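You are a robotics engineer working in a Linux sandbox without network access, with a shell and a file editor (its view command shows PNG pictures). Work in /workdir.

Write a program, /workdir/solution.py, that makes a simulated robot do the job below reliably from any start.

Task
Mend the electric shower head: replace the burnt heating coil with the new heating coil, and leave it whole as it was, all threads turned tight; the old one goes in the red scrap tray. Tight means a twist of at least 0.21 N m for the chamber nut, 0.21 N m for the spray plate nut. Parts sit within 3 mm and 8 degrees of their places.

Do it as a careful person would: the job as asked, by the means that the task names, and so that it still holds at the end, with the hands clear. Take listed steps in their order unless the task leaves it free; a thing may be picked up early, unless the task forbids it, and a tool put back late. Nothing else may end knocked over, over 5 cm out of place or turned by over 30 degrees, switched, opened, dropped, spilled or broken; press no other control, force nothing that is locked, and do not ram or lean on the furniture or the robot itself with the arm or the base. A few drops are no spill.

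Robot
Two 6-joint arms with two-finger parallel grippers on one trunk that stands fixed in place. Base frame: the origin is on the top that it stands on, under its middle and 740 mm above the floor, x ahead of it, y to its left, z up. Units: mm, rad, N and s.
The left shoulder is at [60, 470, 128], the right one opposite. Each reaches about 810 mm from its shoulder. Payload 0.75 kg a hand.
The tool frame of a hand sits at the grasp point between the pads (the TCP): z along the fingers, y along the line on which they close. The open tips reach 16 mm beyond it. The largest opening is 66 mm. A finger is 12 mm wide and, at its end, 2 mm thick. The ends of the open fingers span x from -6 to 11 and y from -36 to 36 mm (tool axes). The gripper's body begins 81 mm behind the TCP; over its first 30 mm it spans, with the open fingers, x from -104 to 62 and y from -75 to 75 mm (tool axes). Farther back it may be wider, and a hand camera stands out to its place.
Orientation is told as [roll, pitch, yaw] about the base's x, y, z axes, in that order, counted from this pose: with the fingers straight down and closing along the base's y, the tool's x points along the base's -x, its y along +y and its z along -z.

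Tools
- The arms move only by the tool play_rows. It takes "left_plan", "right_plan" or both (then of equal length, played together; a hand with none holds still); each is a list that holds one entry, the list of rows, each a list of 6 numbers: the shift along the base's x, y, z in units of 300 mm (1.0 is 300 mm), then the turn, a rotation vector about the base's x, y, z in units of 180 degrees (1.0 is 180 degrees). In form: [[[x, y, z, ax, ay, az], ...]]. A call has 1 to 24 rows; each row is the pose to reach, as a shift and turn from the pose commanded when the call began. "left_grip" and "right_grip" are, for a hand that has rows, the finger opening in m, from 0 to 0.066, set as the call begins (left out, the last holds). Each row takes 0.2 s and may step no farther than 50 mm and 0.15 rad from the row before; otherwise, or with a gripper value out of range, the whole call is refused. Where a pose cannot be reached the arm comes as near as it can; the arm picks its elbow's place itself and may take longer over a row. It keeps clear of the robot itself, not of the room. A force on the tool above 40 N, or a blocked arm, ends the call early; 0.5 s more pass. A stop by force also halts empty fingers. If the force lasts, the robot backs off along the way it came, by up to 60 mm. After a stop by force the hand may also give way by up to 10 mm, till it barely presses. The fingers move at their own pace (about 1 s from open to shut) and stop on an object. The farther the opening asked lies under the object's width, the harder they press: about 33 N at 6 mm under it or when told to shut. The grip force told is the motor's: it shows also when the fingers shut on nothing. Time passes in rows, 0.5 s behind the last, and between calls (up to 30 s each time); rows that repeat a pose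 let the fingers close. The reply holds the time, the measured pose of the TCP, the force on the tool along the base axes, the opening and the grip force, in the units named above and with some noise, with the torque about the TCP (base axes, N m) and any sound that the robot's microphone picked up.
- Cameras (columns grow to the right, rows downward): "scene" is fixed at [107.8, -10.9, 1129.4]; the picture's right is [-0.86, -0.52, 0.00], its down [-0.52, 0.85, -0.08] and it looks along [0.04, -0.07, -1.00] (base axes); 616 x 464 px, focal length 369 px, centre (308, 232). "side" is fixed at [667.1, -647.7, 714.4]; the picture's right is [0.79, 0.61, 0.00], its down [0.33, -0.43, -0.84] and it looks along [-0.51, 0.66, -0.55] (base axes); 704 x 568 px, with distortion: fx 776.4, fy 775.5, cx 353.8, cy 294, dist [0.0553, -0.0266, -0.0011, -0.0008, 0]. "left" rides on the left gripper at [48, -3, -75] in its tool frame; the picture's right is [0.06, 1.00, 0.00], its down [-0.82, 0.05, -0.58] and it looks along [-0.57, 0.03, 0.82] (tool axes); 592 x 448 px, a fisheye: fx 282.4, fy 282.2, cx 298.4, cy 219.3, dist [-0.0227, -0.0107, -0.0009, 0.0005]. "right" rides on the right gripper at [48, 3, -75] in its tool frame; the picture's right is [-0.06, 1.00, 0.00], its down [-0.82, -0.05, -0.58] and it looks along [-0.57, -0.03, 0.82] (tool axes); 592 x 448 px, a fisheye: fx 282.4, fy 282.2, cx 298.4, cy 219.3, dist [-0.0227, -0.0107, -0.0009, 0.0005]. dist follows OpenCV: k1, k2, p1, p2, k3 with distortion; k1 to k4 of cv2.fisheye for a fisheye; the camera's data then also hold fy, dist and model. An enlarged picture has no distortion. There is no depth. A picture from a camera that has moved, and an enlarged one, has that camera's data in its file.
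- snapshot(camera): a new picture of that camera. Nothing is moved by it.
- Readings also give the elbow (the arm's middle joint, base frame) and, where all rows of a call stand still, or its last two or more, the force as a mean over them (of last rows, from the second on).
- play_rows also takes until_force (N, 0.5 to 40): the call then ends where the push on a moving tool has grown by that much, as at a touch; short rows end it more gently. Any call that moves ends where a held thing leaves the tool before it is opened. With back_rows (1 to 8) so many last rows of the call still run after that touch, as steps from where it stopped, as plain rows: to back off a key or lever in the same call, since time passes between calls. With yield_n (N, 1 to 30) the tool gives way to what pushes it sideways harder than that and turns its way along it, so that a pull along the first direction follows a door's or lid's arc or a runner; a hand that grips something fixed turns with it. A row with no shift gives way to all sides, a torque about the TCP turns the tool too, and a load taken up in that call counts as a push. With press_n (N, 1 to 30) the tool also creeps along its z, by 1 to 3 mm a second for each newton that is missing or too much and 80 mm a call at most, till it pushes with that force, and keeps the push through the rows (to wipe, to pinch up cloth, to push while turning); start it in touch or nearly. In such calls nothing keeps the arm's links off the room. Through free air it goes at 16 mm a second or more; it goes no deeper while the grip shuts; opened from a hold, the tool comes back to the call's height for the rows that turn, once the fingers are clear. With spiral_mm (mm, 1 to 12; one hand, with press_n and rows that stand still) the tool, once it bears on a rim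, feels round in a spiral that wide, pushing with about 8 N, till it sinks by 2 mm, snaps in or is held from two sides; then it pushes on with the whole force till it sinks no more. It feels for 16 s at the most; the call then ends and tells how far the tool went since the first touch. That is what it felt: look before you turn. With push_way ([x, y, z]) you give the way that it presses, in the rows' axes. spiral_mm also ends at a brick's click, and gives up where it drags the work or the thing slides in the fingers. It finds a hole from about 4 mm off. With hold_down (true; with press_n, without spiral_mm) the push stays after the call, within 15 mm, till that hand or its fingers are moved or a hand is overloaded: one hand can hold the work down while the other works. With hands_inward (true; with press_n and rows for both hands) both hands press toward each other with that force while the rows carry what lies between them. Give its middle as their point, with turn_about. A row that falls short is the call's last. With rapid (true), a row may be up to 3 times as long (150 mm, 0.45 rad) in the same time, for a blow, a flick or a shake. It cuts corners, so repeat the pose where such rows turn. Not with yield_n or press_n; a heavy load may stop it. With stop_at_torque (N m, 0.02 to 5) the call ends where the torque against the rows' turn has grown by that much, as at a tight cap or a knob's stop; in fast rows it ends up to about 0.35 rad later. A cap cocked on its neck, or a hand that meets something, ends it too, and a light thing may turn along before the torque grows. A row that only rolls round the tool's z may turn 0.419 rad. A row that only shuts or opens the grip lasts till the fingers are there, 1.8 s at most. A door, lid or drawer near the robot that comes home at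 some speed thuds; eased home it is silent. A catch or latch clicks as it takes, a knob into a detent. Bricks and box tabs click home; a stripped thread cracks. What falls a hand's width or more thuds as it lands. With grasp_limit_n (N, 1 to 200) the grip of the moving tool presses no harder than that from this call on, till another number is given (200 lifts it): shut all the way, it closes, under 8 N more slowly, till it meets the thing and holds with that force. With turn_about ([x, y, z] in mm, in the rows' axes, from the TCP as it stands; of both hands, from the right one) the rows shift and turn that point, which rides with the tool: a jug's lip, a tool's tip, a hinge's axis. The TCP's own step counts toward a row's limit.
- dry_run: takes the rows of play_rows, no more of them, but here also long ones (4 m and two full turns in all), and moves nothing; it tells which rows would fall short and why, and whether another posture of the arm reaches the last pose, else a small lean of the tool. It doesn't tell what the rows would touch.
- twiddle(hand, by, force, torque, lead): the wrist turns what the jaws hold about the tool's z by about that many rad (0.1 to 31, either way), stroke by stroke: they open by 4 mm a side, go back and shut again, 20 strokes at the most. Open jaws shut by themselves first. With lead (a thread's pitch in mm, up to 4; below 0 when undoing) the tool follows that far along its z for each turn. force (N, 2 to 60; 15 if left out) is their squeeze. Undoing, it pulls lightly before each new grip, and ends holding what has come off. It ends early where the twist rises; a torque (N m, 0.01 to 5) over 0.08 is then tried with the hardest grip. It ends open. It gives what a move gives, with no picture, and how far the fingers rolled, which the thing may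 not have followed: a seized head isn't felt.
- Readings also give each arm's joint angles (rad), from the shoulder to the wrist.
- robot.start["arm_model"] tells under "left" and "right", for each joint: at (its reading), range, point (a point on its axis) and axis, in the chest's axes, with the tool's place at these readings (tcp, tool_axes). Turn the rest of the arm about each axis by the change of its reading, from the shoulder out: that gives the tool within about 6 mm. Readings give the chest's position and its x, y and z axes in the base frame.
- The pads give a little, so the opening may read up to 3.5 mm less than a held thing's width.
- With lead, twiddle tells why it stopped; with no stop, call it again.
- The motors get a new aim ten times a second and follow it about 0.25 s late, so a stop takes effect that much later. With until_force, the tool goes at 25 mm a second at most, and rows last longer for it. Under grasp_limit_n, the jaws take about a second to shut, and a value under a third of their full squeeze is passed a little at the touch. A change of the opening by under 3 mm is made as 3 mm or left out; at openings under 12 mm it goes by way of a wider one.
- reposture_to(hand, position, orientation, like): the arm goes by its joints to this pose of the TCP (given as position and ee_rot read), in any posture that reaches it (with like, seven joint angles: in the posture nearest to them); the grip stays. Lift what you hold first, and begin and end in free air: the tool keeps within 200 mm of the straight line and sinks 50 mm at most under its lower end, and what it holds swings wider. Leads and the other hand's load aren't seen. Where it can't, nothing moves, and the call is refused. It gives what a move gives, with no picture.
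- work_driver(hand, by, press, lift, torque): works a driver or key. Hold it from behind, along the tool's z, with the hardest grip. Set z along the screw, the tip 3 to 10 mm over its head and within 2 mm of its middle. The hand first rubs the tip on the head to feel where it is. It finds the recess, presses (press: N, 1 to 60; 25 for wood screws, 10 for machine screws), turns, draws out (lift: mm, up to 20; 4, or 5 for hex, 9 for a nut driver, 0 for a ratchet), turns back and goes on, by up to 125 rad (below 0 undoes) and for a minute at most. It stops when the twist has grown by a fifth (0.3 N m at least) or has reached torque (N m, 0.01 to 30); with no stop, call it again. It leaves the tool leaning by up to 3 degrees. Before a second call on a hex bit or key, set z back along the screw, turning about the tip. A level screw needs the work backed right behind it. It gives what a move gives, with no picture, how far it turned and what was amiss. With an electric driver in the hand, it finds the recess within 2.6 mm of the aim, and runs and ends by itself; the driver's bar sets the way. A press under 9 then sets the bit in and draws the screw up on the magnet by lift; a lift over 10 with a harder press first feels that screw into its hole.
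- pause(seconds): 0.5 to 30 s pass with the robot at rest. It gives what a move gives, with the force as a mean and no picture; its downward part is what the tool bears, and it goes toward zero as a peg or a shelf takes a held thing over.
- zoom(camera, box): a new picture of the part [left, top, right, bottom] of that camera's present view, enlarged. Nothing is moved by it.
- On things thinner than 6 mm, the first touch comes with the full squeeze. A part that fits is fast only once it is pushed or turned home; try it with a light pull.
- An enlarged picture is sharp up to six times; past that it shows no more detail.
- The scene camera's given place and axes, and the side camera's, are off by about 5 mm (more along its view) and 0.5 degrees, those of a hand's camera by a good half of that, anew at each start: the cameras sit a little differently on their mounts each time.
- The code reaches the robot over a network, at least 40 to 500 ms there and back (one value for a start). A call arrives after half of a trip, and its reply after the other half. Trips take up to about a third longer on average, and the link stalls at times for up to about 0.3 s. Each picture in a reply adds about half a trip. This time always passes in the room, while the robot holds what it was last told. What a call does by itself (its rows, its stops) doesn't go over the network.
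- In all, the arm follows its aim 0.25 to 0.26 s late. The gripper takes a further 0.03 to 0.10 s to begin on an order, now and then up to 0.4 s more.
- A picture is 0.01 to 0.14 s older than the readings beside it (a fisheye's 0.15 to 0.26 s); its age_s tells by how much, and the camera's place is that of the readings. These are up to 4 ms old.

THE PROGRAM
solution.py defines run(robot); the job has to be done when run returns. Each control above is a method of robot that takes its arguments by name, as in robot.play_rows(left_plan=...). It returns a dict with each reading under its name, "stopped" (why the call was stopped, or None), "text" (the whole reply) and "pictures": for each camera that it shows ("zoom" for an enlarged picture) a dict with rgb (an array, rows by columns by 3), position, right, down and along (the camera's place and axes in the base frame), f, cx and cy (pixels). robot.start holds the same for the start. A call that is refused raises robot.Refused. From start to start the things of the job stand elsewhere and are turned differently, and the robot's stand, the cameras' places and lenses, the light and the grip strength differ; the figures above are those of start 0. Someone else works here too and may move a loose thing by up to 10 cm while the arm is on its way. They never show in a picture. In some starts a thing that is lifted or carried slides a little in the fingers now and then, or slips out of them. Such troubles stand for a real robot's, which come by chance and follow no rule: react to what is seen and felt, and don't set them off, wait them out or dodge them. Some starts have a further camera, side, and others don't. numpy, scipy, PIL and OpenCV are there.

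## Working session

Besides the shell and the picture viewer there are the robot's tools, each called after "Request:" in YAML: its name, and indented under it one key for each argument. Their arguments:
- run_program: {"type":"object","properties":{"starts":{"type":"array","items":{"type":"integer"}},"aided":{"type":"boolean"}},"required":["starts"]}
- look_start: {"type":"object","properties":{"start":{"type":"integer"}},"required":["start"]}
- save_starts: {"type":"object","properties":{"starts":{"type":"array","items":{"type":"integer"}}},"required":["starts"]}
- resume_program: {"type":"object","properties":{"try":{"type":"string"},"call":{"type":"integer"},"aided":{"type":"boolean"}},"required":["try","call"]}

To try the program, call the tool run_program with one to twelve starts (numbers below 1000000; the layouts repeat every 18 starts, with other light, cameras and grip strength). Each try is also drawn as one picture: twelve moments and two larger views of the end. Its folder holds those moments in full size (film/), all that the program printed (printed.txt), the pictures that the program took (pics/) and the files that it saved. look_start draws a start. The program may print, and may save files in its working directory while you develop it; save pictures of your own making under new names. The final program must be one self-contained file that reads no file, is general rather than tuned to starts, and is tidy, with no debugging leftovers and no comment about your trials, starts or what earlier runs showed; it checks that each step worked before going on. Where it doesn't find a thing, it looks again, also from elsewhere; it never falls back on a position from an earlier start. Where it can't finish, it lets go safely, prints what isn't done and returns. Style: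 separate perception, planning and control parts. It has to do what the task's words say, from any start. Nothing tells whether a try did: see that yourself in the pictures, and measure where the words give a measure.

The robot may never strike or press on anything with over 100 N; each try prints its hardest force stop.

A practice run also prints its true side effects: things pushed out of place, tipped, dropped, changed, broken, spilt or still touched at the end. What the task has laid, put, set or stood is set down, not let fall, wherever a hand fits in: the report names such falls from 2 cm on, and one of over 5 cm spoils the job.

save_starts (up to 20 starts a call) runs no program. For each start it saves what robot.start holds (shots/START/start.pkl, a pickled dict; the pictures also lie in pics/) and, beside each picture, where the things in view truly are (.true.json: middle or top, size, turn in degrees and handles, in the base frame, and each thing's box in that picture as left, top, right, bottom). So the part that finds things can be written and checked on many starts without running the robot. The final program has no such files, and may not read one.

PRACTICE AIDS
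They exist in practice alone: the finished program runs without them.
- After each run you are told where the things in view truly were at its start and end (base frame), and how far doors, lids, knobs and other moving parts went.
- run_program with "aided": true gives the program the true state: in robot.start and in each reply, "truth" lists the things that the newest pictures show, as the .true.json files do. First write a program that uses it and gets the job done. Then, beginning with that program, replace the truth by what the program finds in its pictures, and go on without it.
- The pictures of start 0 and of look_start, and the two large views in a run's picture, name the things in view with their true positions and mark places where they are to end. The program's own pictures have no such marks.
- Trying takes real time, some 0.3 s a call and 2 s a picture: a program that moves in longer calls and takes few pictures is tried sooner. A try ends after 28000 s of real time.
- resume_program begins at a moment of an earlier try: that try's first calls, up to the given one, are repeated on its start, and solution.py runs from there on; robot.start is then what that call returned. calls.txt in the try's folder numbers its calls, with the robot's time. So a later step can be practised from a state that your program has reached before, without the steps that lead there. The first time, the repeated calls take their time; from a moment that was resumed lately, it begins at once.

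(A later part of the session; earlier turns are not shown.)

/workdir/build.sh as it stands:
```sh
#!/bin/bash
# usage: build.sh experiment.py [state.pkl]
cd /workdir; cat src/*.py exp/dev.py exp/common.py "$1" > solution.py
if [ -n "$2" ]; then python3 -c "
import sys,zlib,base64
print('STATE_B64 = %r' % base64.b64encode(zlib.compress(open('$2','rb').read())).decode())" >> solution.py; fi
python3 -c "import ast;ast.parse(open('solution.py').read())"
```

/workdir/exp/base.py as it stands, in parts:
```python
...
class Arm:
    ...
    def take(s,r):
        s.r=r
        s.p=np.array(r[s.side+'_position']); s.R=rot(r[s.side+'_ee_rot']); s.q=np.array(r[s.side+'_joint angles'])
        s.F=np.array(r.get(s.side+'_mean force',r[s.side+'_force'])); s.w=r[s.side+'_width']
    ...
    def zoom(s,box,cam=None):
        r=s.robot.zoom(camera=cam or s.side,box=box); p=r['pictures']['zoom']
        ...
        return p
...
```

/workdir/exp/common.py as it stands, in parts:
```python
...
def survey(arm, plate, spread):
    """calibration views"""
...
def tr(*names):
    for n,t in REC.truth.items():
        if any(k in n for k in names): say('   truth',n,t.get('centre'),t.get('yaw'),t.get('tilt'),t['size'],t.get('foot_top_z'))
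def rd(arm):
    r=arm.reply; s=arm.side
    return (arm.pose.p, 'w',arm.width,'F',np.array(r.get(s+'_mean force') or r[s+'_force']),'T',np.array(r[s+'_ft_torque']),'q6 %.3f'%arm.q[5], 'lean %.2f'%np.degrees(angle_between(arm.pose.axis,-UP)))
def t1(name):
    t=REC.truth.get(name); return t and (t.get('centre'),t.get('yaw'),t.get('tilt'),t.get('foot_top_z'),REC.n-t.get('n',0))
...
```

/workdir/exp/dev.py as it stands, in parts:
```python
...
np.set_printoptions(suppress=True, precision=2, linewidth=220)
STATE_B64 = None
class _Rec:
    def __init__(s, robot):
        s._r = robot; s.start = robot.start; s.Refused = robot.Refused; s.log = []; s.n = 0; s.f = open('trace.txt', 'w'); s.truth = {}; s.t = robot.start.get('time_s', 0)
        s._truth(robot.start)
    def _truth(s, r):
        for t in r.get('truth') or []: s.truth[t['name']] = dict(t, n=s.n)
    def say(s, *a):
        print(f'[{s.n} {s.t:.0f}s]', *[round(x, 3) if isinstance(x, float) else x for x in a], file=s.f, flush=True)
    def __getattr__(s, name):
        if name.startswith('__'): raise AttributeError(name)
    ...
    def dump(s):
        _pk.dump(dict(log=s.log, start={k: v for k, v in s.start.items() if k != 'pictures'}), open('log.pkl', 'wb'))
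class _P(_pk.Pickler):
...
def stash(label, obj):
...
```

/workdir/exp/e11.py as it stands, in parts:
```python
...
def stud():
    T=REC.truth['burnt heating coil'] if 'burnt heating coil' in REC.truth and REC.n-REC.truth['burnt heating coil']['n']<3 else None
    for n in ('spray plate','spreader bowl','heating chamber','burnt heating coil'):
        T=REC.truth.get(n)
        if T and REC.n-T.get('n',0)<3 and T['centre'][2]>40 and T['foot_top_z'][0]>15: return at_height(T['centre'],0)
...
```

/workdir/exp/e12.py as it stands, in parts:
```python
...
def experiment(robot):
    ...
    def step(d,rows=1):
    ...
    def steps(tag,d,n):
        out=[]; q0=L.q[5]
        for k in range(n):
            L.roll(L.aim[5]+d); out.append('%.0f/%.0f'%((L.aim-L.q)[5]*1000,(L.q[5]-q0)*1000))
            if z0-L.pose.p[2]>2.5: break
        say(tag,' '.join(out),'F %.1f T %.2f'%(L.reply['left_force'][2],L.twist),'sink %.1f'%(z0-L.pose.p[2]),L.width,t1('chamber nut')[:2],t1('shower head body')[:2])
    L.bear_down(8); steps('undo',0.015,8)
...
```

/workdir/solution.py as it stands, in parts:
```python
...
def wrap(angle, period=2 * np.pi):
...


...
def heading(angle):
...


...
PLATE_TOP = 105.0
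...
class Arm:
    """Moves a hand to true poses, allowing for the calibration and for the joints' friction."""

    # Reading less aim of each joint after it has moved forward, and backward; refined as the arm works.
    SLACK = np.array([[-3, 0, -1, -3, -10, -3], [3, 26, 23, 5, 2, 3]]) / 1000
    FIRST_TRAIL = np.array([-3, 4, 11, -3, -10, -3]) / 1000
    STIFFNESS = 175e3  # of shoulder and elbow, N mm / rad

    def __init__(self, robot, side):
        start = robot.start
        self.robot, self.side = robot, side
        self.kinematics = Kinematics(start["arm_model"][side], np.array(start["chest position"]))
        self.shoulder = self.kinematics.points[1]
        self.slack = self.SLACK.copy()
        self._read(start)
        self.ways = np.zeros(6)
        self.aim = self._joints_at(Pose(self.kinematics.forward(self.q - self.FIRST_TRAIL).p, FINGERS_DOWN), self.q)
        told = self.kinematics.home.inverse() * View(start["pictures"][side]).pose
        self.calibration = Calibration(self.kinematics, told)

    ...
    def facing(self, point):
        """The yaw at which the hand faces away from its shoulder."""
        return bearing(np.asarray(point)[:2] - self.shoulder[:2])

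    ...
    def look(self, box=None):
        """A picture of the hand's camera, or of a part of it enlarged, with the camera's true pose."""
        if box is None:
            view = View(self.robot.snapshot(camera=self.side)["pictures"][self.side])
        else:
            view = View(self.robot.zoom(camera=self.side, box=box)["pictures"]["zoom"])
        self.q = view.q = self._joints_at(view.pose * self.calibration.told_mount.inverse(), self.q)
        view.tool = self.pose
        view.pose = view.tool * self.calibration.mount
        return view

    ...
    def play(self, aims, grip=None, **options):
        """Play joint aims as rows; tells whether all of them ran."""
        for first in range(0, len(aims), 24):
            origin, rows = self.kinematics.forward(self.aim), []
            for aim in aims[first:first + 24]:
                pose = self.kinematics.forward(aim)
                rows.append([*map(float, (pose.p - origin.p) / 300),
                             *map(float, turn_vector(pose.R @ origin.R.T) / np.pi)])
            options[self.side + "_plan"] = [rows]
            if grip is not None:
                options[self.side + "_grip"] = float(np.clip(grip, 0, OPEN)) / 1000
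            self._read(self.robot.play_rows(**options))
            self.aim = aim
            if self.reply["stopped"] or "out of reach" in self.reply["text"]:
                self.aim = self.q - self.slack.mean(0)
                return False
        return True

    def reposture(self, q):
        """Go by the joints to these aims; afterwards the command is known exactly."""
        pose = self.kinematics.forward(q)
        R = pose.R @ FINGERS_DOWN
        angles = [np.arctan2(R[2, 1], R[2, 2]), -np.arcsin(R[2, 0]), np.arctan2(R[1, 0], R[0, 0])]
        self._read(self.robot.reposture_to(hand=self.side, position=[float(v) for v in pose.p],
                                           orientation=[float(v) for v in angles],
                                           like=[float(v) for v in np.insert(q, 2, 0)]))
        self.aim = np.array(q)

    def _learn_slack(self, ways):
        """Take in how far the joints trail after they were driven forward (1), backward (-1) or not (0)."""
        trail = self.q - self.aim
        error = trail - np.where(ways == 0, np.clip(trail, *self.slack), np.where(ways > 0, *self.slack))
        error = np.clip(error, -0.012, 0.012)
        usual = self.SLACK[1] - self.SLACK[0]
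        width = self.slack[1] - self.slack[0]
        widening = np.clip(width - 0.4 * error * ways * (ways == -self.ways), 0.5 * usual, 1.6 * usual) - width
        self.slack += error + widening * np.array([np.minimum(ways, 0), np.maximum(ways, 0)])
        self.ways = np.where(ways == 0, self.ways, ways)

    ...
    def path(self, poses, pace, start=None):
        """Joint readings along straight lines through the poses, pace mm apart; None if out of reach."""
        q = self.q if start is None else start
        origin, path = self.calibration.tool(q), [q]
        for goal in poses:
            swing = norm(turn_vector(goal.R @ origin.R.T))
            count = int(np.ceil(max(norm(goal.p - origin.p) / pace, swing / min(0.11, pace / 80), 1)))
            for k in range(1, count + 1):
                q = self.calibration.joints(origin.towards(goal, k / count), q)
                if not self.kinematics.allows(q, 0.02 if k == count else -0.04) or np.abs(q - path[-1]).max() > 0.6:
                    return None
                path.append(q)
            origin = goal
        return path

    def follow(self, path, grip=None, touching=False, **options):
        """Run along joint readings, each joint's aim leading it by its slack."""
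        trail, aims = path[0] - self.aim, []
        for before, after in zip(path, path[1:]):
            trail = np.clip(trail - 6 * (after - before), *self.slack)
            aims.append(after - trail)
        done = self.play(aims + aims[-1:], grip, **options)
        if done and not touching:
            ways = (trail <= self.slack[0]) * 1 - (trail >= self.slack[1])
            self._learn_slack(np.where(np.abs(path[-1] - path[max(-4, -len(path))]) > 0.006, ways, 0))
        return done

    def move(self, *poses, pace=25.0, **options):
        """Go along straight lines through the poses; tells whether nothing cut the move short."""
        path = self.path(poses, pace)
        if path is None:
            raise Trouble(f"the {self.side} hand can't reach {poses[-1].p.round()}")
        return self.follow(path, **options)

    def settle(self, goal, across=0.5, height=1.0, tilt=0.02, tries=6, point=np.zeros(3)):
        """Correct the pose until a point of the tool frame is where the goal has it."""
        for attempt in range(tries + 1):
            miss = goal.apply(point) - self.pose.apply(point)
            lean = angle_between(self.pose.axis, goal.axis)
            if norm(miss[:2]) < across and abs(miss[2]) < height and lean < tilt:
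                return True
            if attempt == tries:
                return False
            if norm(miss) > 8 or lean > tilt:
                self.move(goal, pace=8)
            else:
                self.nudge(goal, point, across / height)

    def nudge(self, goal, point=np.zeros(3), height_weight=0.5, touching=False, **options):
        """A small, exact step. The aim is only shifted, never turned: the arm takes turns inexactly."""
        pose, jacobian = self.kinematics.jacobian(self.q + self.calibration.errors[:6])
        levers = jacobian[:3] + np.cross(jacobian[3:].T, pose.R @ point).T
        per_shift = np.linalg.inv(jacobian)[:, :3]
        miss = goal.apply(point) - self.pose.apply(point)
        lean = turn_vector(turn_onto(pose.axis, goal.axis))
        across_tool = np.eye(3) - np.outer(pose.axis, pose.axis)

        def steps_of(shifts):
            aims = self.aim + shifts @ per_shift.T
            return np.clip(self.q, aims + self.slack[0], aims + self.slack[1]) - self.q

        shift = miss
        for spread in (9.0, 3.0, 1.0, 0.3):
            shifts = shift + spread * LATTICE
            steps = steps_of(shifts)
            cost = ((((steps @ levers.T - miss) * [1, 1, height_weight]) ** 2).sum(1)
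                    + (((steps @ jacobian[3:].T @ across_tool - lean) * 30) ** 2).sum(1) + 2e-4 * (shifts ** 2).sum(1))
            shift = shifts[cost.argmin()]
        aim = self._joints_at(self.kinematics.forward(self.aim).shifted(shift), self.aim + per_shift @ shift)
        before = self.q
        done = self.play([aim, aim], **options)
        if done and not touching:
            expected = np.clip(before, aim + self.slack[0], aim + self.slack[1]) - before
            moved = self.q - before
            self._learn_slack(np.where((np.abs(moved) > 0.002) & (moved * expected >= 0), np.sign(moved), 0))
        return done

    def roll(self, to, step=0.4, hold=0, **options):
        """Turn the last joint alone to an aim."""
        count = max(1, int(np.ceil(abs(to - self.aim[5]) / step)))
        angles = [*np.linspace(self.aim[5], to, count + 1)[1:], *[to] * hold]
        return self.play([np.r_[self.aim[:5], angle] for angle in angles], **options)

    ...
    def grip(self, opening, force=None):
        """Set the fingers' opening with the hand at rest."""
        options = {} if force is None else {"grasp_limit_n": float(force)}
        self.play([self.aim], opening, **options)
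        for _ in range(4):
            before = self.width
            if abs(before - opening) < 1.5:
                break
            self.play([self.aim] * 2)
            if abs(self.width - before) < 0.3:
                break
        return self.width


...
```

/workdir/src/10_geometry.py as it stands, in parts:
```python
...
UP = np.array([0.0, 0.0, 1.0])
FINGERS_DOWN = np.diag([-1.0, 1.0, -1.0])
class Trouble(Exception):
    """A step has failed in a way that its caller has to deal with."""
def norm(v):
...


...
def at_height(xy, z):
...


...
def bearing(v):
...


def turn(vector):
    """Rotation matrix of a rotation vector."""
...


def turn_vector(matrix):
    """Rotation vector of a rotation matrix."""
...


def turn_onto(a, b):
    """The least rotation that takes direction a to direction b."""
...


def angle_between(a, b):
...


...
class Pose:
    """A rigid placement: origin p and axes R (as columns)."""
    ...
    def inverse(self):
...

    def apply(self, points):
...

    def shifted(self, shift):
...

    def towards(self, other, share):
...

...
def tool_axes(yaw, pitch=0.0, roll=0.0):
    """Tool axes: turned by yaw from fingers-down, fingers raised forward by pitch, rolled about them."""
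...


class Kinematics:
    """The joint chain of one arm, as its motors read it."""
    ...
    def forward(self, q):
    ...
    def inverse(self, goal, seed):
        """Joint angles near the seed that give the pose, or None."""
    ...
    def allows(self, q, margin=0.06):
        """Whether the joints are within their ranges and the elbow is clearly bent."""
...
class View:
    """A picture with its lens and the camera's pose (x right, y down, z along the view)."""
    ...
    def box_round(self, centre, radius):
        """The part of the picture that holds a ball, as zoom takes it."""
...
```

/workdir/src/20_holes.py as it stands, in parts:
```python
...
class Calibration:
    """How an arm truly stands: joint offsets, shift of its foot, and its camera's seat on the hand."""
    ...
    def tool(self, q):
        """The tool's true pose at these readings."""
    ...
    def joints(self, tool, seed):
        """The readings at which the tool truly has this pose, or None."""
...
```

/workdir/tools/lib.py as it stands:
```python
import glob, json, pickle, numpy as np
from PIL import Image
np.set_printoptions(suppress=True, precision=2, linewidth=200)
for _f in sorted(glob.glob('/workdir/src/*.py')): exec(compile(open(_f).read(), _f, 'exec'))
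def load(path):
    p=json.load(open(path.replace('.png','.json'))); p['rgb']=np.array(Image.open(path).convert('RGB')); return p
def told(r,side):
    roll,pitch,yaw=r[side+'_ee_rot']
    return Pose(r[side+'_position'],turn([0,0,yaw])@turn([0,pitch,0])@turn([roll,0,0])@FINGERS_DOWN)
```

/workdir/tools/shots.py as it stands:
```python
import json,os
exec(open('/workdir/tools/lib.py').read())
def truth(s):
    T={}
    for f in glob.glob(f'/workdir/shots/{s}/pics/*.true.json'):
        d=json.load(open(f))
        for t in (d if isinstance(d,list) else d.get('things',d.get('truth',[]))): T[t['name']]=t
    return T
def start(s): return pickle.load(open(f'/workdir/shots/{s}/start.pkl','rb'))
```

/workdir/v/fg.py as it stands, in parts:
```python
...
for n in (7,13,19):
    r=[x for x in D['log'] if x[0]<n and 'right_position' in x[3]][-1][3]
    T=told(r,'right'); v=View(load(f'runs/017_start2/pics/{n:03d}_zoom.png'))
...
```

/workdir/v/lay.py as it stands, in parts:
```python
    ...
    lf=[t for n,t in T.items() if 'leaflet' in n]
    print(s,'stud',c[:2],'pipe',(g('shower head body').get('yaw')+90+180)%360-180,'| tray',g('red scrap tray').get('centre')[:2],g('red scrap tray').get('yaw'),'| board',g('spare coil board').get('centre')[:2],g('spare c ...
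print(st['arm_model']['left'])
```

View /workdir/v/m.png

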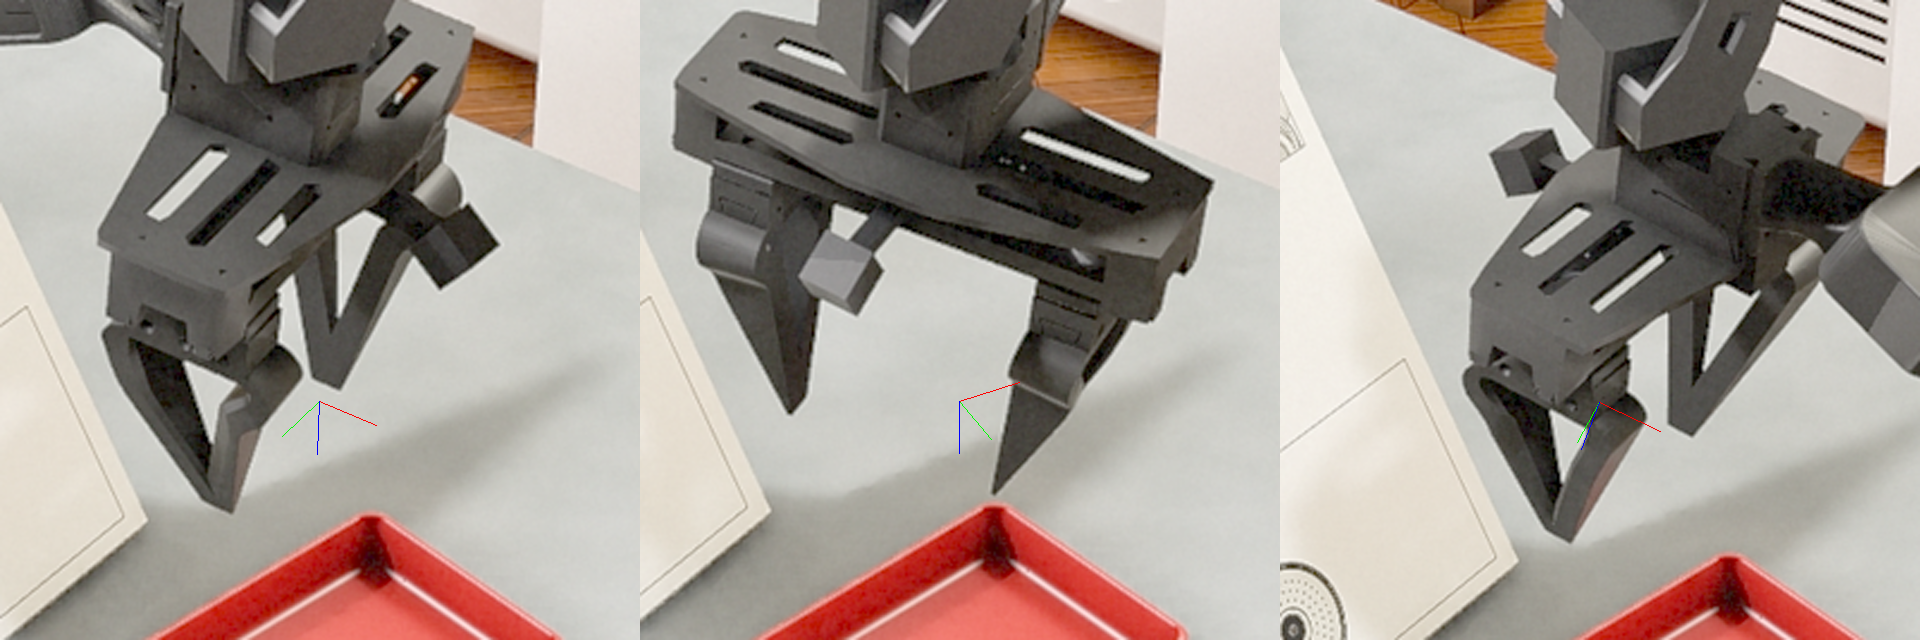

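```bash
cd /workdir && cat > src/50_arm.py <<'E'


# =============================================================================
# Control: one arm
# =============================================================================

OPEN = 66.0
LATTICE = np.mgrid[-1:1:13j, -1:1:13j, -1:1:13j].reshape(3, -1).T


class Arm:
    """Moves a hand to true poses, allowing for the calibration and for the joints' friction."""

    # Reading less aim of each joint after it has moved forward, and backward; refined as the arm works.
    SLACK = np.array([[-2, 4, 4, -2, -6, -2], [2, 21, 18, 2, 1, 2]]) / 1000
    SLACK_DRIFT = np.array([18, 25, 20, 10, 12, 12]) / 1000
    FIRST_TRAIL = np.array([-3, 4, 11, -3, -10, -3]) / 1000
    STIFFNESS = np.array([43, 175, 175, 10, 37, 9]) * 1e3  # N mm / rad
    REST = 4  # rows that the joints need to creep to their place

    def __init__(self, robot, side):
        start = robot.start
        self.robot, self.side = robot, side
        self.kinematics = Kinematics(start["arm_model"][side], np.array(start["chest position"]))
        self.shoulder = self.kinematics.points[1]
        self.slack = self.SLACK.copy()
        self._read(start)
        self.aim = self._joints_at(Pose(self.kinematics.forward(self.q - self.FIRST_TRAIL).p, FINGERS_DOWN), self.q)
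        told = self.kinematics.home.inverse() * View(start["pictures"][side]).pose
        self.calibration = Calibration(self.kinematics, told)

    def _read(self, reply):
        roll, pitch, yaw = reply[self.side + "_ee_rot"]
        told = Pose(reply[self.side + "_position"],
                    turn([0, 0, yaw]) @ turn([0, pitch, 0]) @ turn([roll, 0, 0]) @ FINGERS_DOWN)
        angles = np.array(reply[self.side + "_joint angles"])[Kinematics.JOINTS]
        self.q = self._joints_at(told, angles)
        self.width = reply[self.side + "_width"]
        self.twist = float(np.dot(reply[self.side + "_ft_torque"], told.axis))
        self.reply = reply

    def _joints_at(self, told, seed):
        q = self.kinematics.inverse(told, seed)
        return q if q is not None and np.abs(q - seed).max() < 0.08 else seed

    @property
    def pose(self):
        return self.calibration.tool(self.q)

    def facing(self, point):
        """The yaw at which the hand faces away from its shoulder."""
        return bearing(np.asarray(point)[:2] - self.shoulder[:2])

    def posture(self, goal, wrist):
        """Joint readings for a pose, with the wrist bent down (1) or up (-1); None if out of reach."""
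        facing = self.facing(goal.p - 200 * goal.axis)
        q = self.calibration.joints(goal, np.array([-facing, -0.2, 2.0, 0, 0.9 * wrist, 0]))
        return q if self.kinematics.allows(q) and abs(q[3]) < 1.5 else None

    # --- pictures

    def look(self, box=None):
        """A picture of the hand's camera, or of a part of it enlarged, with the camera's true pose."""
        if box is None:
            view = View(self.robot.snapshot(camera=self.side)["pictures"][self.side])
        else:
            view = View(self.robot.zoom(camera=self.side, box=box)["pictures"]["zoom"])
        self.q = view.q = self._joints_at(view.pose * self.calibration.told_mount.inverse(), self.q)
        view.tool, view.opening = self.pose, self.width
        view.pose = view.tool * self.calibration.mount
        return view

    def look_at(self, centre, radius):
        """An enlarged picture of a ball."""
        self.lens.pose = self.pose * self.calibration.mount
        return self.look(self.lens.box_round(centre, radius))

    # --- rows

    def play(self, aims, grip=None, **options):
        """Play joint aims as rows; tells whether all of them ran."""
        for first in range(0, len(aims), 24):
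            origin, rows = self.kinematics.forward(self.aim), []
            for aim in aims[first:first + 24]:
                pose = self.kinematics.forward(aim)
                rows.append([*map(float, (pose.p - origin.p) / 300),
                             *map(float, turn_vector(pose.R @ origin.R.T) / np.pi)])
            options[self.side + "_plan"] = [rows]
            if grip is not None:
                options[self.side + "_grip"] = float(np.clip(grip, 0, OPEN)) / 1000
            self._read(self.robot.play_rows(**options))
            self.aim = aim
            if self.reply["stopped"] or "out of reach" in self.reply["text"]:
                self.aim = self.q - self.slack.mean(0)
                return False
        return True

    def reposture(self, q):
        """Go by the joints to these aims; afterwards the command is known exactly."""
        pose = self.kinematics.forward(q)
        R = pose.R @ FINGERS_DOWN
        angles = [np.arctan2(R[2, 1], R[2, 2]), -np.arcsin(R[2, 0]), np.arctan2(R[1, 0], R[0, 0])]
        self._read(self.robot.reposture_to(hand=self.side, position=[float(v) for v in pose.p],
                                           orientation=[float(v) for v in angles],
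                                           like=[float(v) for v in np.insert(q, 2, 0)]))
        self.aim = np.array(q)

    def _learn_slack(self, ways):
        """Take in how far the joints trail after they were driven forward (1), backward (-1) or not (0)."""
        trail, width = self.q - self.aim, self.SLACK[1] - self.SLACK[0]
        low = np.where(ways == 0, np.clip(self.slack[0], trail - 1.6 * width, trail), trail - width * (ways < 0))
        high = np.where(ways == 0, np.clip(self.slack[1], trail, trail + 1.6 * width), trail + width * (ways > 0))
        self.slack = np.clip([low, high], self.SLACK - self.SLACK_DRIFT, self.SLACK + self.SLACK_DRIFT)

    # --- moves

    def path(self, poses, pace, start=None):
        """Joint readings along straight lines through the poses, pace mm apart; None if out of reach."""
        q = self.q if start is None else start
        origin, path = self.calibration.tool(q), [q]
        for goal in poses:
            swing = norm(turn_vector(goal.R @ origin.R.T))
            count = int(np.ceil(max(norm(goal.p - origin.p) / pace, swing / min(0.11, pace / 80), 1)))
            for k in range(1, count + 1):
                q = self.calibration.joints(origin.towards(goal, k / count), q)
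                if not self.kinematics.allows(q, 0.02 if k == count else -0.04) or np.abs(q - path[-1]).max() > 0.6:
                    return None
                path.append(q)
            origin = goal
        return path

    def follow(self, path, grip=None, rest=False, touching=False, **options):
        """Run along joint readings, each joint's aim leading it by its slack."""
        trail, aims = path[0] - self.aim, []
        for before, after in zip(path, path[1:]):
            trail = np.clip(trail - 6 * (after - before), *self.slack)
            aims.append(after - trail)
        done = self.play(aims + aims[-1:] * (self.REST * rest), grip, **options)
        if done and rest and not touching:
            ways = (trail <= self.slack[0]) * 1 - (trail >= self.slack[1])
            self._learn_slack(np.where(np.abs(path[-1] - path[max(-4, -len(path))]) > 0.006, ways, 0))
        return done

    def move(self, *poses, pace=25.0, **options):
        """Go along straight lines through the poses; tells whether nothing cut the move short."""
        path = self.path(poses, pace)
        if path is None:
            raise Trouble(f"the {self.side} hand can't reach {poses[-1].p.round()}")
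        return self.follow(path, **options)

    def swing(self, q, **options):
        """Go by the joints to these readings."""
        here, there = self.pose, self.calibration.tool(q)
        count = max(norm(there.p - here.p) / 28, norm(turn_vector(there.R @ here.R.T)) / 0.1,
                    np.abs(q - self.q)[:5].max() / 0.11, 1)
        return self.follow(list(np.linspace(self.q, q, int(np.ceil(count)) + 1)), **options)

    def settle(self, goal, across=0.5, height=1.0, tilt=0.025, tries=6, point=np.zeros(3)):
        """Correct the pose until a point of the tool frame is where the goal has it."""
        for attempt in range(tries + 1):
            miss = goal.apply(point) - self.pose.apply(point)
            lean = angle_between(self.pose.axis, goal.axis)
            if norm(miss[:2]) < across and abs(miss[2]) < height and lean < tilt:
                return True
            if attempt == tries:
                return False
            if norm(miss) > 8 or lean > tilt:
                self.move(goal, pace=8, rest=True)
            else:
                self.nudge(goal, point, across / height)

    def nudge(self, goal, point=np.zeros(3), height_weight=0.5, touching=False, **options):
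        """A small, exact step. The aim is only shifted, never turned: the arm takes turns inexactly."""
        pose, jacobian = self.kinematics.jacobian(self.q + self.calibration.errors[:6])
        levers = jacobian[:3] + np.cross(jacobian[3:].T, pose.R @ point).T
        per_shift = np.linalg.inv(jacobian)[:, :3]
        miss = goal.apply(point) - self.pose.apply(point)
        lean = turn_vector(turn_onto(pose.axis, goal.axis))
        across_tool = np.eye(3) - np.outer(pose.axis, pose.axis)

        def steps_of(shifts):
            aims = self.aim + shifts @ per_shift.T
            return np.clip(self.q, aims + self.slack[0], aims + self.slack[1]) - self.q

        shift = miss
        for spread in (9.0, 3.0, 1.0, 0.3):
            shifts = shift + spread * LATTICE
            steps = steps_of(shifts)
            cost = ((((steps @ levers.T - miss) * [1, 1, height_weight]) ** 2).sum(1)
                    + (((steps @ jacobian[3:].T @ across_tool - lean) * 20) ** 2).sum(1) + 1e-3 * (shifts ** 2).sum(1))
            shift = shifts[cost.argmin()]
        aim = self._joints_at(self.kinematics.forward(self.aim).shifted(shift), self.aim + per_shift @ shift)
        before = self.q
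        done = self.play([aim] * (1 + self.REST), **options)
        if done and not touching:
            moved = self.q - before
            self._learn_slack(np.where(np.abs(moved) > 0.002, np.sign(moved), 0))
        return done

    def roll(self, to, step=0.4, hold=0, **options):
        """Turn the last joint alone to an aim."""
        count = max(1, int(np.ceil(abs(to - self.aim[5]) / step)))
        angles = [*np.linspace(self.aim[5], to, count + 1)[1:], *[to] * hold]
        return self.play([np.r_[self.aim[:5], angle] for angle in angles], **options)

    def bear_down(self, force, start=None):
        """Press straight down (pull up, if negative) with about this force on what the hand holds or touches."""
        q = self.q if start is None else start
        aim = q - self.slack.mean(0) - self.kinematics.jacobian(q)[1][2] * force / self.STIFFNESS
        aim[[0, 3, 5]] = self.aim[[0, 3, 5]]
        count = 2 + int(norm(self.kinematics.forward(aim).p - self.kinematics.forward(self.aim).p) / 10)
        return self.play([*np.linspace(self.aim, aim, count + 1)[1:], aim])

    def grip(self, opening, force=None):
        """Set the fingers' opening with the hand at rest."""
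        options = {} if force is None else {"grasp_limit_n": float(force)}
        self.play([self.aim], opening, **options)
        for _ in range(4):
            before = self.width
            if abs(before - opening) < 1.5:
                break
            self.play([self.aim] * 2)
            if abs(self.width - before) < 0.3:
                break
        return self.width
E
python3 - <<'E'
s=open('/workdir/src/50_arm.py').read()
s=s.replace('''        told = self.kinematics.home.inverse() * View(start["pictures"][side]).pose
        self.calibration = Calibration(self.kinematics, told)''','''        self.lens = View(start["pictures"][side])
        self.calibration = Calibration(self.kinematics, self.kinematics.home.inverse() * self.lens.pose)''')
open('/workdir/src/50_arm.py','w').write(s)
E
cat > exp/e13.py <<'E'

def experiment(robot):
    L=Arm(robot,'left'); rng=np.random.default_rng(1); out=[]
    for k in range(10):
        c=np.array([rng.uniform(100,230),rng.uniform(0,300)*(k%2),0]); f=L.facing(c)
        R=tool_axes(f+rng.choice([0,-1.5]),0)
        if k==0: L.move(Pose(at_height(c,260),R),pace=40)
        top=Pose(at_height(c,215),R); L.move(top,pace=40)
        g=Pose(at_height(c,175),R); L.move(g,pace=10,rest=True); e=[]
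        for j in range(4):
            m=L.pose.p-g.p; e.append('%.1f/%.1f'%(norm(m[:2]),m[2]))
            if j<3: L.nudge(g)
        e.append('|')
        for j in range(2):
            g=g.shifted(-UP*4); L.nudge(g); m=L.pose.p-g.p; e.append('%.1f/%.1f'%(norm(m[:2]),m[2]))
        say(' '.join(e),'lean %.0f'%(1000*angle_between(L.pose.axis,g.axis)),(L.slack*1000).round().ravel())
E
./build.sh exp/e13.py
```

```text
(no output)
```

Request:
run_program:
  starts: [0,2]
  aided: true

```text
start 0: the program ran to its end; ended at 126 s after 71 calls; force stops 0; side effects: none; picture: runs/022_start0/film.png
truly, at the start (base frame, mm): shower head body middle [205.0, 53.0, 64.0], turned 88.0 degrees; spreader bowl middle [228.0, 52.0, 74.0], turned 88.0 degrees; spray plate middle [228.0, 52.0, 103.0], turned 88.0 degrees; new heating coil middle [232.0, 243.0, 29.0], turned 145.0 degrees; spray plate nut middle [228.0, 52.0, 123.0], turned 88.0 degrees; scrap tray top [21.0, 266.0, 4.0], turned 100.0 degrees; spare coil board middle [210.0, 250.0, 5.0], turned 123.0 degrees; red scrap tray middle [21.0, 266.0, 13.0], turned 100.0 degrees
truly, at the end (base frame, mm): shower head body middle [205.0, 53.0, 64.0], turned 88.0 degrees; spreader bowl middle [228.0, 52.0, 74.0], turned 88.0 degrees; spray plate middle [228.0, 52.0, 103.0], turned 88.0 degrees; new heating coil middle [232.0, 243.0, 29.0], turned 145.0 degrees; spray plate nut middle [228.0, 52.0, 123.0], turned 88.0 degrees; scrap tray top [21.0, 266.0, 4.0], turned 100.0 degrees; spare coil board middle [210.0, 250.0, 5.0], turned 123.0 degrees; red scrap tray middle [21.0, 266.0, 13.0], turned 100.0 degrees

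start 2: the program ran to its end; ended at 125 s after 71 calls; force stops 0; side effects: none; picture: runs/022_start2/film.png
truly, at the start (base frame, mm): shower head body middle [157.0, 13.0, 64.0], turned -75.0 degrees; spreader bowl middle [135.0, 7.0, 74.0], turned -75.0 degrees; spray plate middle [135.0, 7.0, 103.0], turned -75.0 degrees; new heating coil middle [30.0, -317.0, 17.0], turned 170.0 degrees; spray plate nut middle [135.0, 7.0, 123.0], turned -75.0 degrees; scrap tray top [234.0, -273.0, 4.0], turned -101.0 degrees; red scrap tray middle [234.0, -273.0, 13.0], turned -101.0 degrees; shower head leaflet middle [442.0, -99.0, 133.0], turned -91.0 degrees; spare coil board middle [71.0, -230.0, 5.0], turned -108.0 degrees
truly, at the end (base frame, mm): shower head body middle [157.0, 13.0, 64.0], turned -75.0 degrees; spreader bowl middle [135.0, 7.0, 74.0], turned -75.0 degrees; spray plate middle [135.0, 7.0, 103.0], turned -75.0 degrees; new heating coil middle [30.0, -317.0, 17.0], turned 170.0 degrees; spray plate nut middle [135.0, 7.0, 123.0], turned -75.0 degrees; scrap tray top [234.0, -273.0, 4.0], turned -101.0 degrees; red scrap tray middle [234.0, -273.0, 13.0], turned -101.0 degrees; shower head leaflet middle [442.0, -99.0, 133.0], turned -91.0 degrees; spare coil board middle [71.0, -230.0, 5.0], turned -108.0 degrees
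```

```bash
cd /workdir && cut -c1-150 runs/022_start*/trace.txt
```

```text
[8 15s] 0.2/-6.7 1.7/0.5 0.3/1.2 0.3/-0.5 | 0.6/-0.2 0.5/0.9 lean 7 [-7. 15.  5. -2. -8. -9. -2. 32. 19.  2. -1. -5.]
[15 26s] 0.3/4.2 0.2/0.2 0.3/-0.3 0.2/-0.8 | 1.0/1.6 0.1/-0.1 lean 12 [ -7.   2.   4.  -4. -13.  -9.  -1.  19.  18.   2.  -6.  -5.]
[22 38s] 1.5/-5.7 0.5/-0.4 0.3/0.1 0.7/1.4 | 0.3/0.4 0.3/-0.7 lean 12 [-6. 14.  4. -4. -6. -7.  0. 31. 18.  2.  1. -0.]
[29 50s] 1.4/-1.3 0.4/-0.1 0.3/0.4 0.5/1.4 | 0.7/-0.6 0.6/-0.1 lean 4 [ -9.  15.   6.  -2. -10. -13.  -4.  32.  20.   4.  -3.  -7.]
[36 64s] 1.2/-3.4 1.2/0.7 0.4/1.2 0.2/1.3 | 1.1/1.8 0.6/-1.1 lean 7 [-5.  9.  8. -2. -9. -6. -1. 32. 22.  4. -2. -2.]
[43 78s] 0.4/3.0 0.4/0.0 0.2/-0.8 1.0/-0.2 | 1.2/-1.4 0.1/-0.3 lean 3 [ -2.   4.   9.  -4. -13.  -5.   3.  21.  23.   2.  -6.   1.]
[50 90s] 1.9/-3.3 0.2/-2.1 1.4/-0.4 0.2/-0.4 | 1.0/2.4 0.1/-0.2 lean 7 [ -5.  21.  -8.  -4.   2. -14.  -1.  38.   6.   2.   9. -10.]
[57 102s] 2.5/2.4 0.2/-0.2 0.8/0.3 0.3/0.9 | 0.6/0.1 0.3/-0.0 lean 9 [ -7.   3.   4.  -4.  -9. -13.  -1.  20.  18.   2.  -2.  -6.]
[64 113s] 1.2/-7.7 0.7/-1.4 1.1/2.6 0.9/0.6 | 1.3/1.4 1.0/-2.7 lean 14 [ -4.  13.  13.  -4. -17.  -8.   0.  32.  27.   2. -10.  -2.]
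[71 126s] 1.1/5.6 0.7/0.1 0.3/-0.9 0.3/-0.6 | 0.7/-0.4 0.9/-0.7 lean 14 [ -7.   1.   6.  -4. -12.  -8.  -3.  19.  20.   2.  -5.  -4.]
[8 14s] 1.0/-4.8 0.7/1.1 1.0/-0.6 0.1/-0.6 | 0.1/1.9 0.2/0.7 lean 3 [-7.  8.  5. -2. -4. -8. -3. 26. 19.  2.  3. -4.]
[15 26s] 0.9/3.0 0.8/-0.7 0.9/0.0 0.6/-0.2 | 0.5/1.1 0.2/-0.3 lean 5 [-6.  2.  2. -2. -5. -8.  0. 19. 16.  2.  2. -1.]
[22 38s] 0.5/-6.0 0.1/-0.5 0.0/-0.1 0.1/-0.0 | 0.6/0.0 0.3/0.1 lean 7 [ -6.   4.   7.  -2. -13.  -8.   1.  31.  21.   2.  -6.  -1.]
[29 49s] 1.7/1.6 1.6/0.5 1.5/-1.5 0.9/-1.1 | 0.5/-0.5 0.6/-0.7 lean 2 [-3.  8.  6. -2. -7.  2.  1. 35. 20.  2.  0.  6.]
[36 63s] 1.5/2.1 0.8/1.7 0.4/-1.5 0.6/-0.4 | 0.4/-0.7 0.5/0.4 lean 7 [-4.  9.  7. -4. -6. -4.  2. 26. 21.  2.  1.  3.]
[43 77s] 1.4/2.4 0.6/0.8 1.0/0.5 0.5/-0.7 | 0.7/-0.9 0.5/0.3 lean 3 [-5.  4.  7. -4. -8. -6.  2. 21. 21.  2. -1.  1.]
[50 88s] 1.5/-3.7 1.5/-3.5 1.2/0.9 0.7/1.3 | 0.7/-0.4 0.3/-0.4 lean 6 [ -9.   4.   4.  -1. -10. -11.  -3.  30.  18.   5.  -3.  -7.]
[57 100s] 0.5/-0.5 0.4/-0.9 0.5/-0.9 0.7/1.7 | 1.9/-0.9 0.4/0.7 lean 5 [-10.   2.  10.  -1.  -9.  -9.  -6.  19.  24.   5.  -2.  -5.]
[64 112s] 2.4/-4.5 2.0/-1.0 1.0/-1.0 0.6/0.6 | 0.9/0.5 0.3/1.1 lean 4 [-4. 12.  8. -1. -7. -5.  1. 33. 22.  5.  0. -0.]
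[71 124s] 0.9/4.6 0.9/-1.1 0.6/-0.1 0.3/0.2 | 1.3/1.9 0.6/-0.0 lean 18 [-12.  -7.   7.  -1.  -8. -14.  -8.  10.  21.   5.  -1.  -8.]
```

```bash
cd /workdir && python3 - <<'E'
s=open('exp/dev.py').read()
s=s.replace("""        _pk.dump(dict(log=s.log, start=""","""        _pk.dump(VIEWS, open('views.pkl', 'wb'))
        _pk.dump(dict(log=s.log, start=""")
s=s.replace("STATE_B64 = None\n","""STATE_B64 = None
VIEWS = {}; TAG = ['']
_look = Arm.look
def _logged_look(self, box=None):
    v = _look(self, box)
    VIEWS[REC.n] = dict(tag=TAG[0], side=self.side, zoom=box is not None, pose=(v.pose.p, v.pose.R), tool=(v.tool.p, v.tool.R), opening=v.opening,
                        truth={k: t for k, t in REC.truth.items() if t['n'] == REC.n})
    return v
Arm.look = _logged_look
""")
open('exp/dev.py','w').write(s)
E
cat > exp/flow.py <<'E'

def tag(t): TAG[0]=t
def over(arm,p,z,roll=0.0,pitch=0.0): return Pose(at_height(p,z),tool_axes(arm.facing(p),pitch,-roll))
def T(name): return REC.truth[name]
def txy(name): return at_height(T(name)['centre'],0)
def body():
    t=T('shower head body'); b=np.radians(t['yaw']+90); return at_height(t['centre'],0)-23*heading(b), wrap(b)
def sb(): c,b=body(); t=T('shower head body'); return 'body %s %.0f tilt %s z %s (%d old)'%(c[:2].round(1),np.degrees(b),t['tilt'],t['foot_top_z'][0],REC.n-t['n'])
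def unwind(arm):
    if abs(arm.aim[5])>1.2: arm.roll(0)
def ready(arm,toward=None,z=300):
    p=arm.pose.p; f=arm.facing(p); g=0 if toward is None else arm.facing(toward)
    if p[2]<200: arm.move(Pose(at_height(p,200),arm.pose.R),pace=15)
    unwind(arm)
    arm.move(over(arm,arm.shoulder+240*heading(f),z),pace=35)
    q=arm.q.copy(); q[0]=-g; arm.swing(q,rest=True)
def hover(arm,goal,top,**kw):
    p=arm.pose
    way=[Pose(at_height(p.p,max(top,p.p[2])),p.R),Pose(at_height(goal.p,max(top,goal.p[2])),goal.R)]
    if way[0].p[2]>p.p[2]+1: arm.move(way[0],pace=12)
    arm.move(way[1],pace=30)
    arm.move(goal,pace=12,rest=True,**kw)
def reach(arm,goal,pace=8,**kw):
    n=REC.n; ok0=arm.move(goal,pace=pace,rest=True); e0=arm.pose.p-goal.p; ok=arm.settle(goal,**kw)
    say('  reach',goal.p,e0,arm.pose.p-goal.p,ok0,ok,REC.n-n)
def relocate(M,c,b,site,b1):
    th=wrap(b1-b); r0=-th/2
    hover(M,over(M,c,165,r0),200); reach(M,over(M,c,135.5,r0),across=0.8,height=1.5); M.grip(0,200)
    p=M.pose; M.move(p.shifted(UP*10),pace=4,rest=True)
    a0,a1=bearing(c),bearing(site)
    way=[Pose(at_height((norm(c)+s*(norm(site)-norm(c)))*heading(a0+s*(a1-a0)),145),turn(UP*th*s)@p.R) for s in np.linspace(0,1,7)[1:]]
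    M.move(*way,pace=9,rest=True); say('carried',*rd(M),sb())
    M.settle(way[-1],across=1.5,height=3,tries=2)
    M.move(way[-1].shifted(-UP*10.5),pace=3,rest=True,touching=True); M.grip(66)
    M.move(way[-1].shifted(UP*50),pace=10); unwind(M); M.play([M.aim]*3); tag('site'); M.look(); say('set',sb())
def hold_pipe(P,c,b):
    R=tool_axes(b+np.pi,np.radians(60)); goal=Pose(at_height(c+96*heading(b),36),R)
    pre=goal.shifted(UP*70+25*heading(b)); q=P.posture(pre,-1)
    ok=P.swing(q); say('swung',ok,P.q,q)
    P.move(goal.shifted(UP*25),pace=12,rest=True); tag('pipe'); P.look()
    reach(P,goal,across=2,height=2,tries=3); P.grip(0,200); P.look(); say('pipe held',*rd(P),P.q,sb())
def leave_pipe(P,b,c):
    P.grip(66); P.move(P.pose.shifted(UP*70+25*heading(b)),pace=12)
    P.swing(P.posture(over(P,P.shoulder+240*heading(P.facing(c)),300),1),rest=True)
def undo(W,P,name,z,n):
    tag('nut '+name); c=txy(name)
    hover(W,over(W,c,168),200); W.look_at(at_height(c,z-8),60); c=txy(name)
    W.roll(-2.8); reach(W,over(W,c,z,-2.8),across=0.6,height=1.2)
    for k in range(n):
        W.grip(0,200); p0=W.pose.p
        if k==0:
            out=[]; q0=W.q[5]
            for d in [0.04]*6+[0.08]*5:
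                W.roll(W.aim[5]+d); out.append('%.0f/%.2f/%.0f'%((W.aim-W.q)[5]*1000,W.twist,T('shower head body')['yaw']))
            say('breakaway',' '.join(out),W.width)
        ok=W.roll(2.8); say('stroke',ok,p0,*rd(W),T(name)['foot_top_z'][0],sb())
        if k==n-1: break
        W.grip(44); W.roll(-2.8,hold=2); W.settle(over(W,txy(name),z,-2.8),across=1.2,height=2,tries=2)
    W.grip(44); W.roll(0,hold=2); W.settle(over(W,txy(name),z+6,0),across=0.7,height=1.2,tries=4)
def take_off(W,name,z,top,force,go=True):
    tag('on head '+name); c=txy(name)
    if go:
        hover(W,over(W,c,168),200); W.look_at(at_height(c,z-8),65); c=txy(name); reach(W,over(W,c,z),across=0.7,height=1.2)
    W.grip(0,force); p=W.pose; say('hold',name,*rd(W))
    W.move(p.shifted(UP*18),pace=4,rest=True); tag('lifted '+name); W.look(); say('lifted',sb(),t1(name))
    if T('shower head body')['foot_top_z'][0]>2 or T('shower head body')['tilt']>3:
        W.move(p,pace=4); raise Trouble('not free')
    W.move(Pose(at_height(p.p,top),p.R),pace=8,rest=True); tag('in hand '+name); W.look_at(W.pose.p-UP*12,45); say('up',sb(),t1(name))
def put_down(W,name,spot,z,top):
    hover(W,over(W,spot,z+16),top); W.move(over(W,spot,z-0.5),pace=4,rest=True,touching=True); say('put',*rd(W))
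    W.grip(66); W.move(over(W,spot,z+50),pace=10,rest=True); tag('table '+name); W.look_at(at_height(spot,z-10),65); say(t1(name))
def pull_coil(W,P,c):
    tag('coil'); W.look_at(at_height(c,90),65); ready(W,c)
    u=heading(W.facing(c)); goal=Pose(at_height(c-6*u,117),tool_axes(W.facing(c),np.radians(82)))
    ok=W.swing(W.posture(goal.shifted(UP*75-10*u),-1)); W.move(goal.shifted(UP*35),pace=12,rest=True); reach(W,goal,across=1.5,height=2,tries=3)
    tag('stud held'); W.grip(0,200); W.look(); say('stud held',*rd(W),W.q,sb())
    c=txy('burnt heating coil'); u=heading(P.facing(c)); goal=over(P,c,62,0,np.radians(30))
    pre=goal.shifted(-u*45+UP*55); ok=P.move(pre.shifted(UP*20),pace=25); P.move(pre,pace=10,rest=True); tag('coil pre'); P.look_at(at_height(c,60),55)
    reach(P,over(P,txy('burnt heating coil'),62,0,np.radians(30)),across=1,height=1.5); P.grip(0,200); say('coil held',*rd(P),P.q,sb())
    qw,qp,z0=W.q.copy(),P.q.copy(),P.pose.p[2]
    for F in (4,7,10,13,16,19,22,25,28):
        a=W.bear_down(F+4,qw); b=P.bear_down(-F,qp)
        say('pull',F,a,b,'W',W.pose.p,np.array(P.reply[W.side+'_force']),'P',P.pose.p,np.array(P.reply[P.side+'_force']),sb(),t1('burnt heating coil'))
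        if not (a and b) or P.pose.p[2]-z0>9: break
    P.move(Pose(at_height(c,z0+18),goal.R),pace=5,touching=True); W.bear_down(0,qw); W.grip(66); say('relaxed',P.pose.p,W.pose.p,sb(),t1('burnt heating coil'))
    u=heading(W.facing(c)); W.move(W.pose.shifted(-u*40+UP*10),W.pose.shifted(-u*50+UP*80),pace=15)
    W.swing(W.posture(over(W,W.shoulder+240*u,300),1),rest=True)
    P.move(Pose(at_height(txy('burnt heating coil'),185),goal.R),pace=7,rest=True); tag('in hand old'); P.look(); say('out',*rd(P),sb(),t1('burnt heating coil'))
def to_tray(P):
    t=txy('red scrap tray'); pitch=np.radians(25)
    hover(P,over(P,t,60,0,pitch),185); P.move(over(P,t,42,0,pitch),pace=4,rest=True,touching=True); say('tray',*rd(P),P.q)
    P.grip(66); P.move(over(P,t,120,0,pitch),pace=10,rest=True); tag('tray'); P.look(); say(t1('burnt heating coil'))
PARTS=[('spray plate nut',135.5,175,18,15),('spray plate',123.5,180,33,20),('spreader bowl',107.5,205,61,20),('chamber nut',91,170,18,15),('heating chamber',74,200,52,15)]
E
cat > exp/e14.py <<'E'

def experiment(robot):
    L=Arm(robot,'left'); Rr=Arm(robot,'right'); ready(Rr,None,330); ready(L,None,330)
    robot.snapshot(camera='scene')
    t=T('spray plate'); plate=Pose(at_height(t['centre'],PLATE_TOP),turn(UP*np.radians(t['yaw'])))
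    W,P=(L,Rr) if T('red scrap tray')['centre'][1]<0 else (Rr,L); sg=1 if W is L else -1
    tag('survey'); plate=survey(L,plate,0.3); c=at_height(plate.p,0)
    L.move(over(L,c-40*heading(L.facing(c)),240),rest=True); tag('pipe bearing'); L.look()
    c0,b0=body(); site=np.array([np.clip(c[0],160,195),10*sg,0]); b=P.facing(site)+np.pi
    relocate(L,c,b0,site,b); ready(L,site); tag('overview'); L.look()
    t=T('spray plate'); plate=Pose(at_height(t['centre'],PLATE_TOP),turn(UP*np.radians(t['yaw'])))
    ready(Rr,site); tag('survey'); survey(Rr,plate,0.5); ready(Rr,site); tag('overview'); Rr.look()
    n=np.array(T('new heating coil')['centre']); tag('new coil')
    hover(P,over(P,n-20*heading(P.facing(n)),120),200); P.look_at(n,50); P.roll(1.6,hold=2); P.look_at(n,50); P.roll(-1.6,hold=2); P.look_at(n,50); ready(P,site)
    if norm(n[:2]-site[:2])<180 and n[2]<20: say('coil in the way?')
    c,b=body(); hold_pipe(P,c,b)
    spots=[np.array([x,y*sg,0.]) for x,y in [(215,310),(95,255),(215,195),(120,360-0),(105,135)]]; spots[3]=np.array([250,110*sg,0.])
    stash('held',(W,P,spots,c0,b0))
    for (name,z,top,down,force),spot in zip(PARTS,spots):
        nut='nut' in name
        if nut: undo(W,P,name,z,8 if z>100 else 7)
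        take_off(W,name,z,top,force,not nut); put_down(W,name,spot,down,top)
    c,b=body(); hover(W,over(W,c,168),200)
    stash('coil',(W,P,spots,c0,b0))
    leave_pipe(P,b,c); pull_coil(W,P,txy('burnt heating coil')); to_tray(P)
    ready(P,site); c,b=body(); hover(P,over(P,c,168),200); tag('bare'); P.look_at(at_height(c,80),70); P.roll(1.6,hold=2); P.look_at(at_height(c,80),70); P.roll(0)
    ready(P,site); stash('bare',(W,P,spots,c0,b0))
E
cat > build.sh <<'E'
#!/bin/bash
# usage: build.sh experiment.py [state.pkl]
cd /workdir; cat src/*.py exp/dev.py exp/common.py exp/flow.py "$1" > solution.py
if [ -n "$2" ]; then python3 -c "
import sys,zlib,base64
print('STATE_B64 = %r' % base64.b64encode(zlib.compress(open('$2','rb').read())).decode())" >> solution.py; fi
python3 -c "import ast;ast.parse(open('solution.py').read())"
E
./build.sh exp/e14.py; python3 - <<'E'
exec(open('/workdir/tools/shots.py').read())
class R: pass
r=R(); r.start=start(2)
for side,sg in (('right',-1),('left',1)):
    a=Arm(r,side); c=np.array([170,-10*sg,0.]); b=a.facing(c)+np.pi
    g=Pose(at_height(c+96*heading(b),36),tool_axes(b+np.pi,np.radians(60))); q=a.posture(g,-1); print(q)
    q0=a.posture(Pose(at_height(a.shoulder+240*heading(a.facing(c)),300),tool_axes(a.facing(c))),1); print(q0)
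    q1=a.posture(g.shifted(UP*70+25*heading(b)),-1); print(q1,[a.kinematics.forward(x).p.round() for x in np.linspace(q0,q1,5)])
    g=Pose(at_height(c,192),tool_axes(a.facing(c),np.radians(82))); q1=a.posture(g,-1); print(q1,[a.kinematics.forward(x).p.round() for x in np.linspace(q0,q1,5)])
    print(a.posture(Pose(at_height(c,62),tool_axes(a.facing(c),np.radians(30))),1), a.posture(Pose(np.array([220,230*sg,42]),tool_axes(a.facing([220,230*sg]),np.radians(25))),1))
E
```

```text
None
NoneTraceback (most recent call last):
  File "<stdin>", line 8, in <module>
    delta = np.subtract(stop, start, dtype=type(dt))
TypeError: unsupported operand type(s) for -: 'NoneType' and 'NoneType'
```

```bash
cd /workdir && python3 - <<'E'
exec(open('/workdir/tools/shots.py').read())
class R: pass
r=R(); r.start=start(2)
a=Arm(r,'right'); print(a.q,a.shoulder,a.kinematics.axes,a.kinematics.limits)
c=np.array([170,10,0.]); g=Pose(at_height(a.shoulder+240*heading(a.facing(c)),300),tool_axes(a.facing(c)))
print(a.facing(c),a.calibration.joints(g,a.q))
E
```

```text
[ 0.61 -0.31  1.39  0.    2.07  0.61] [  60.  -470.1  128.1] [[ 0.    0.    1.  ]
 [-0.58  0.82  0.  ]
 [-0.58  0.82  0.  ]
 [ 0.72  0.51  0.47]
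 [-0.58  0.82  0.  ]
 [-0.01 -0.01 -1.  ]] [[-3.05  3.05]
 [-1.82  1.22]
 [ 0.03  3.11]
 [-3.05  3.05]
 [-1.83  2.2 ]
 [-3.05  3.05]]
1.345564899428692 [ 1.35 -0.37  1.7  -0.    1.81 -0.  ]
```

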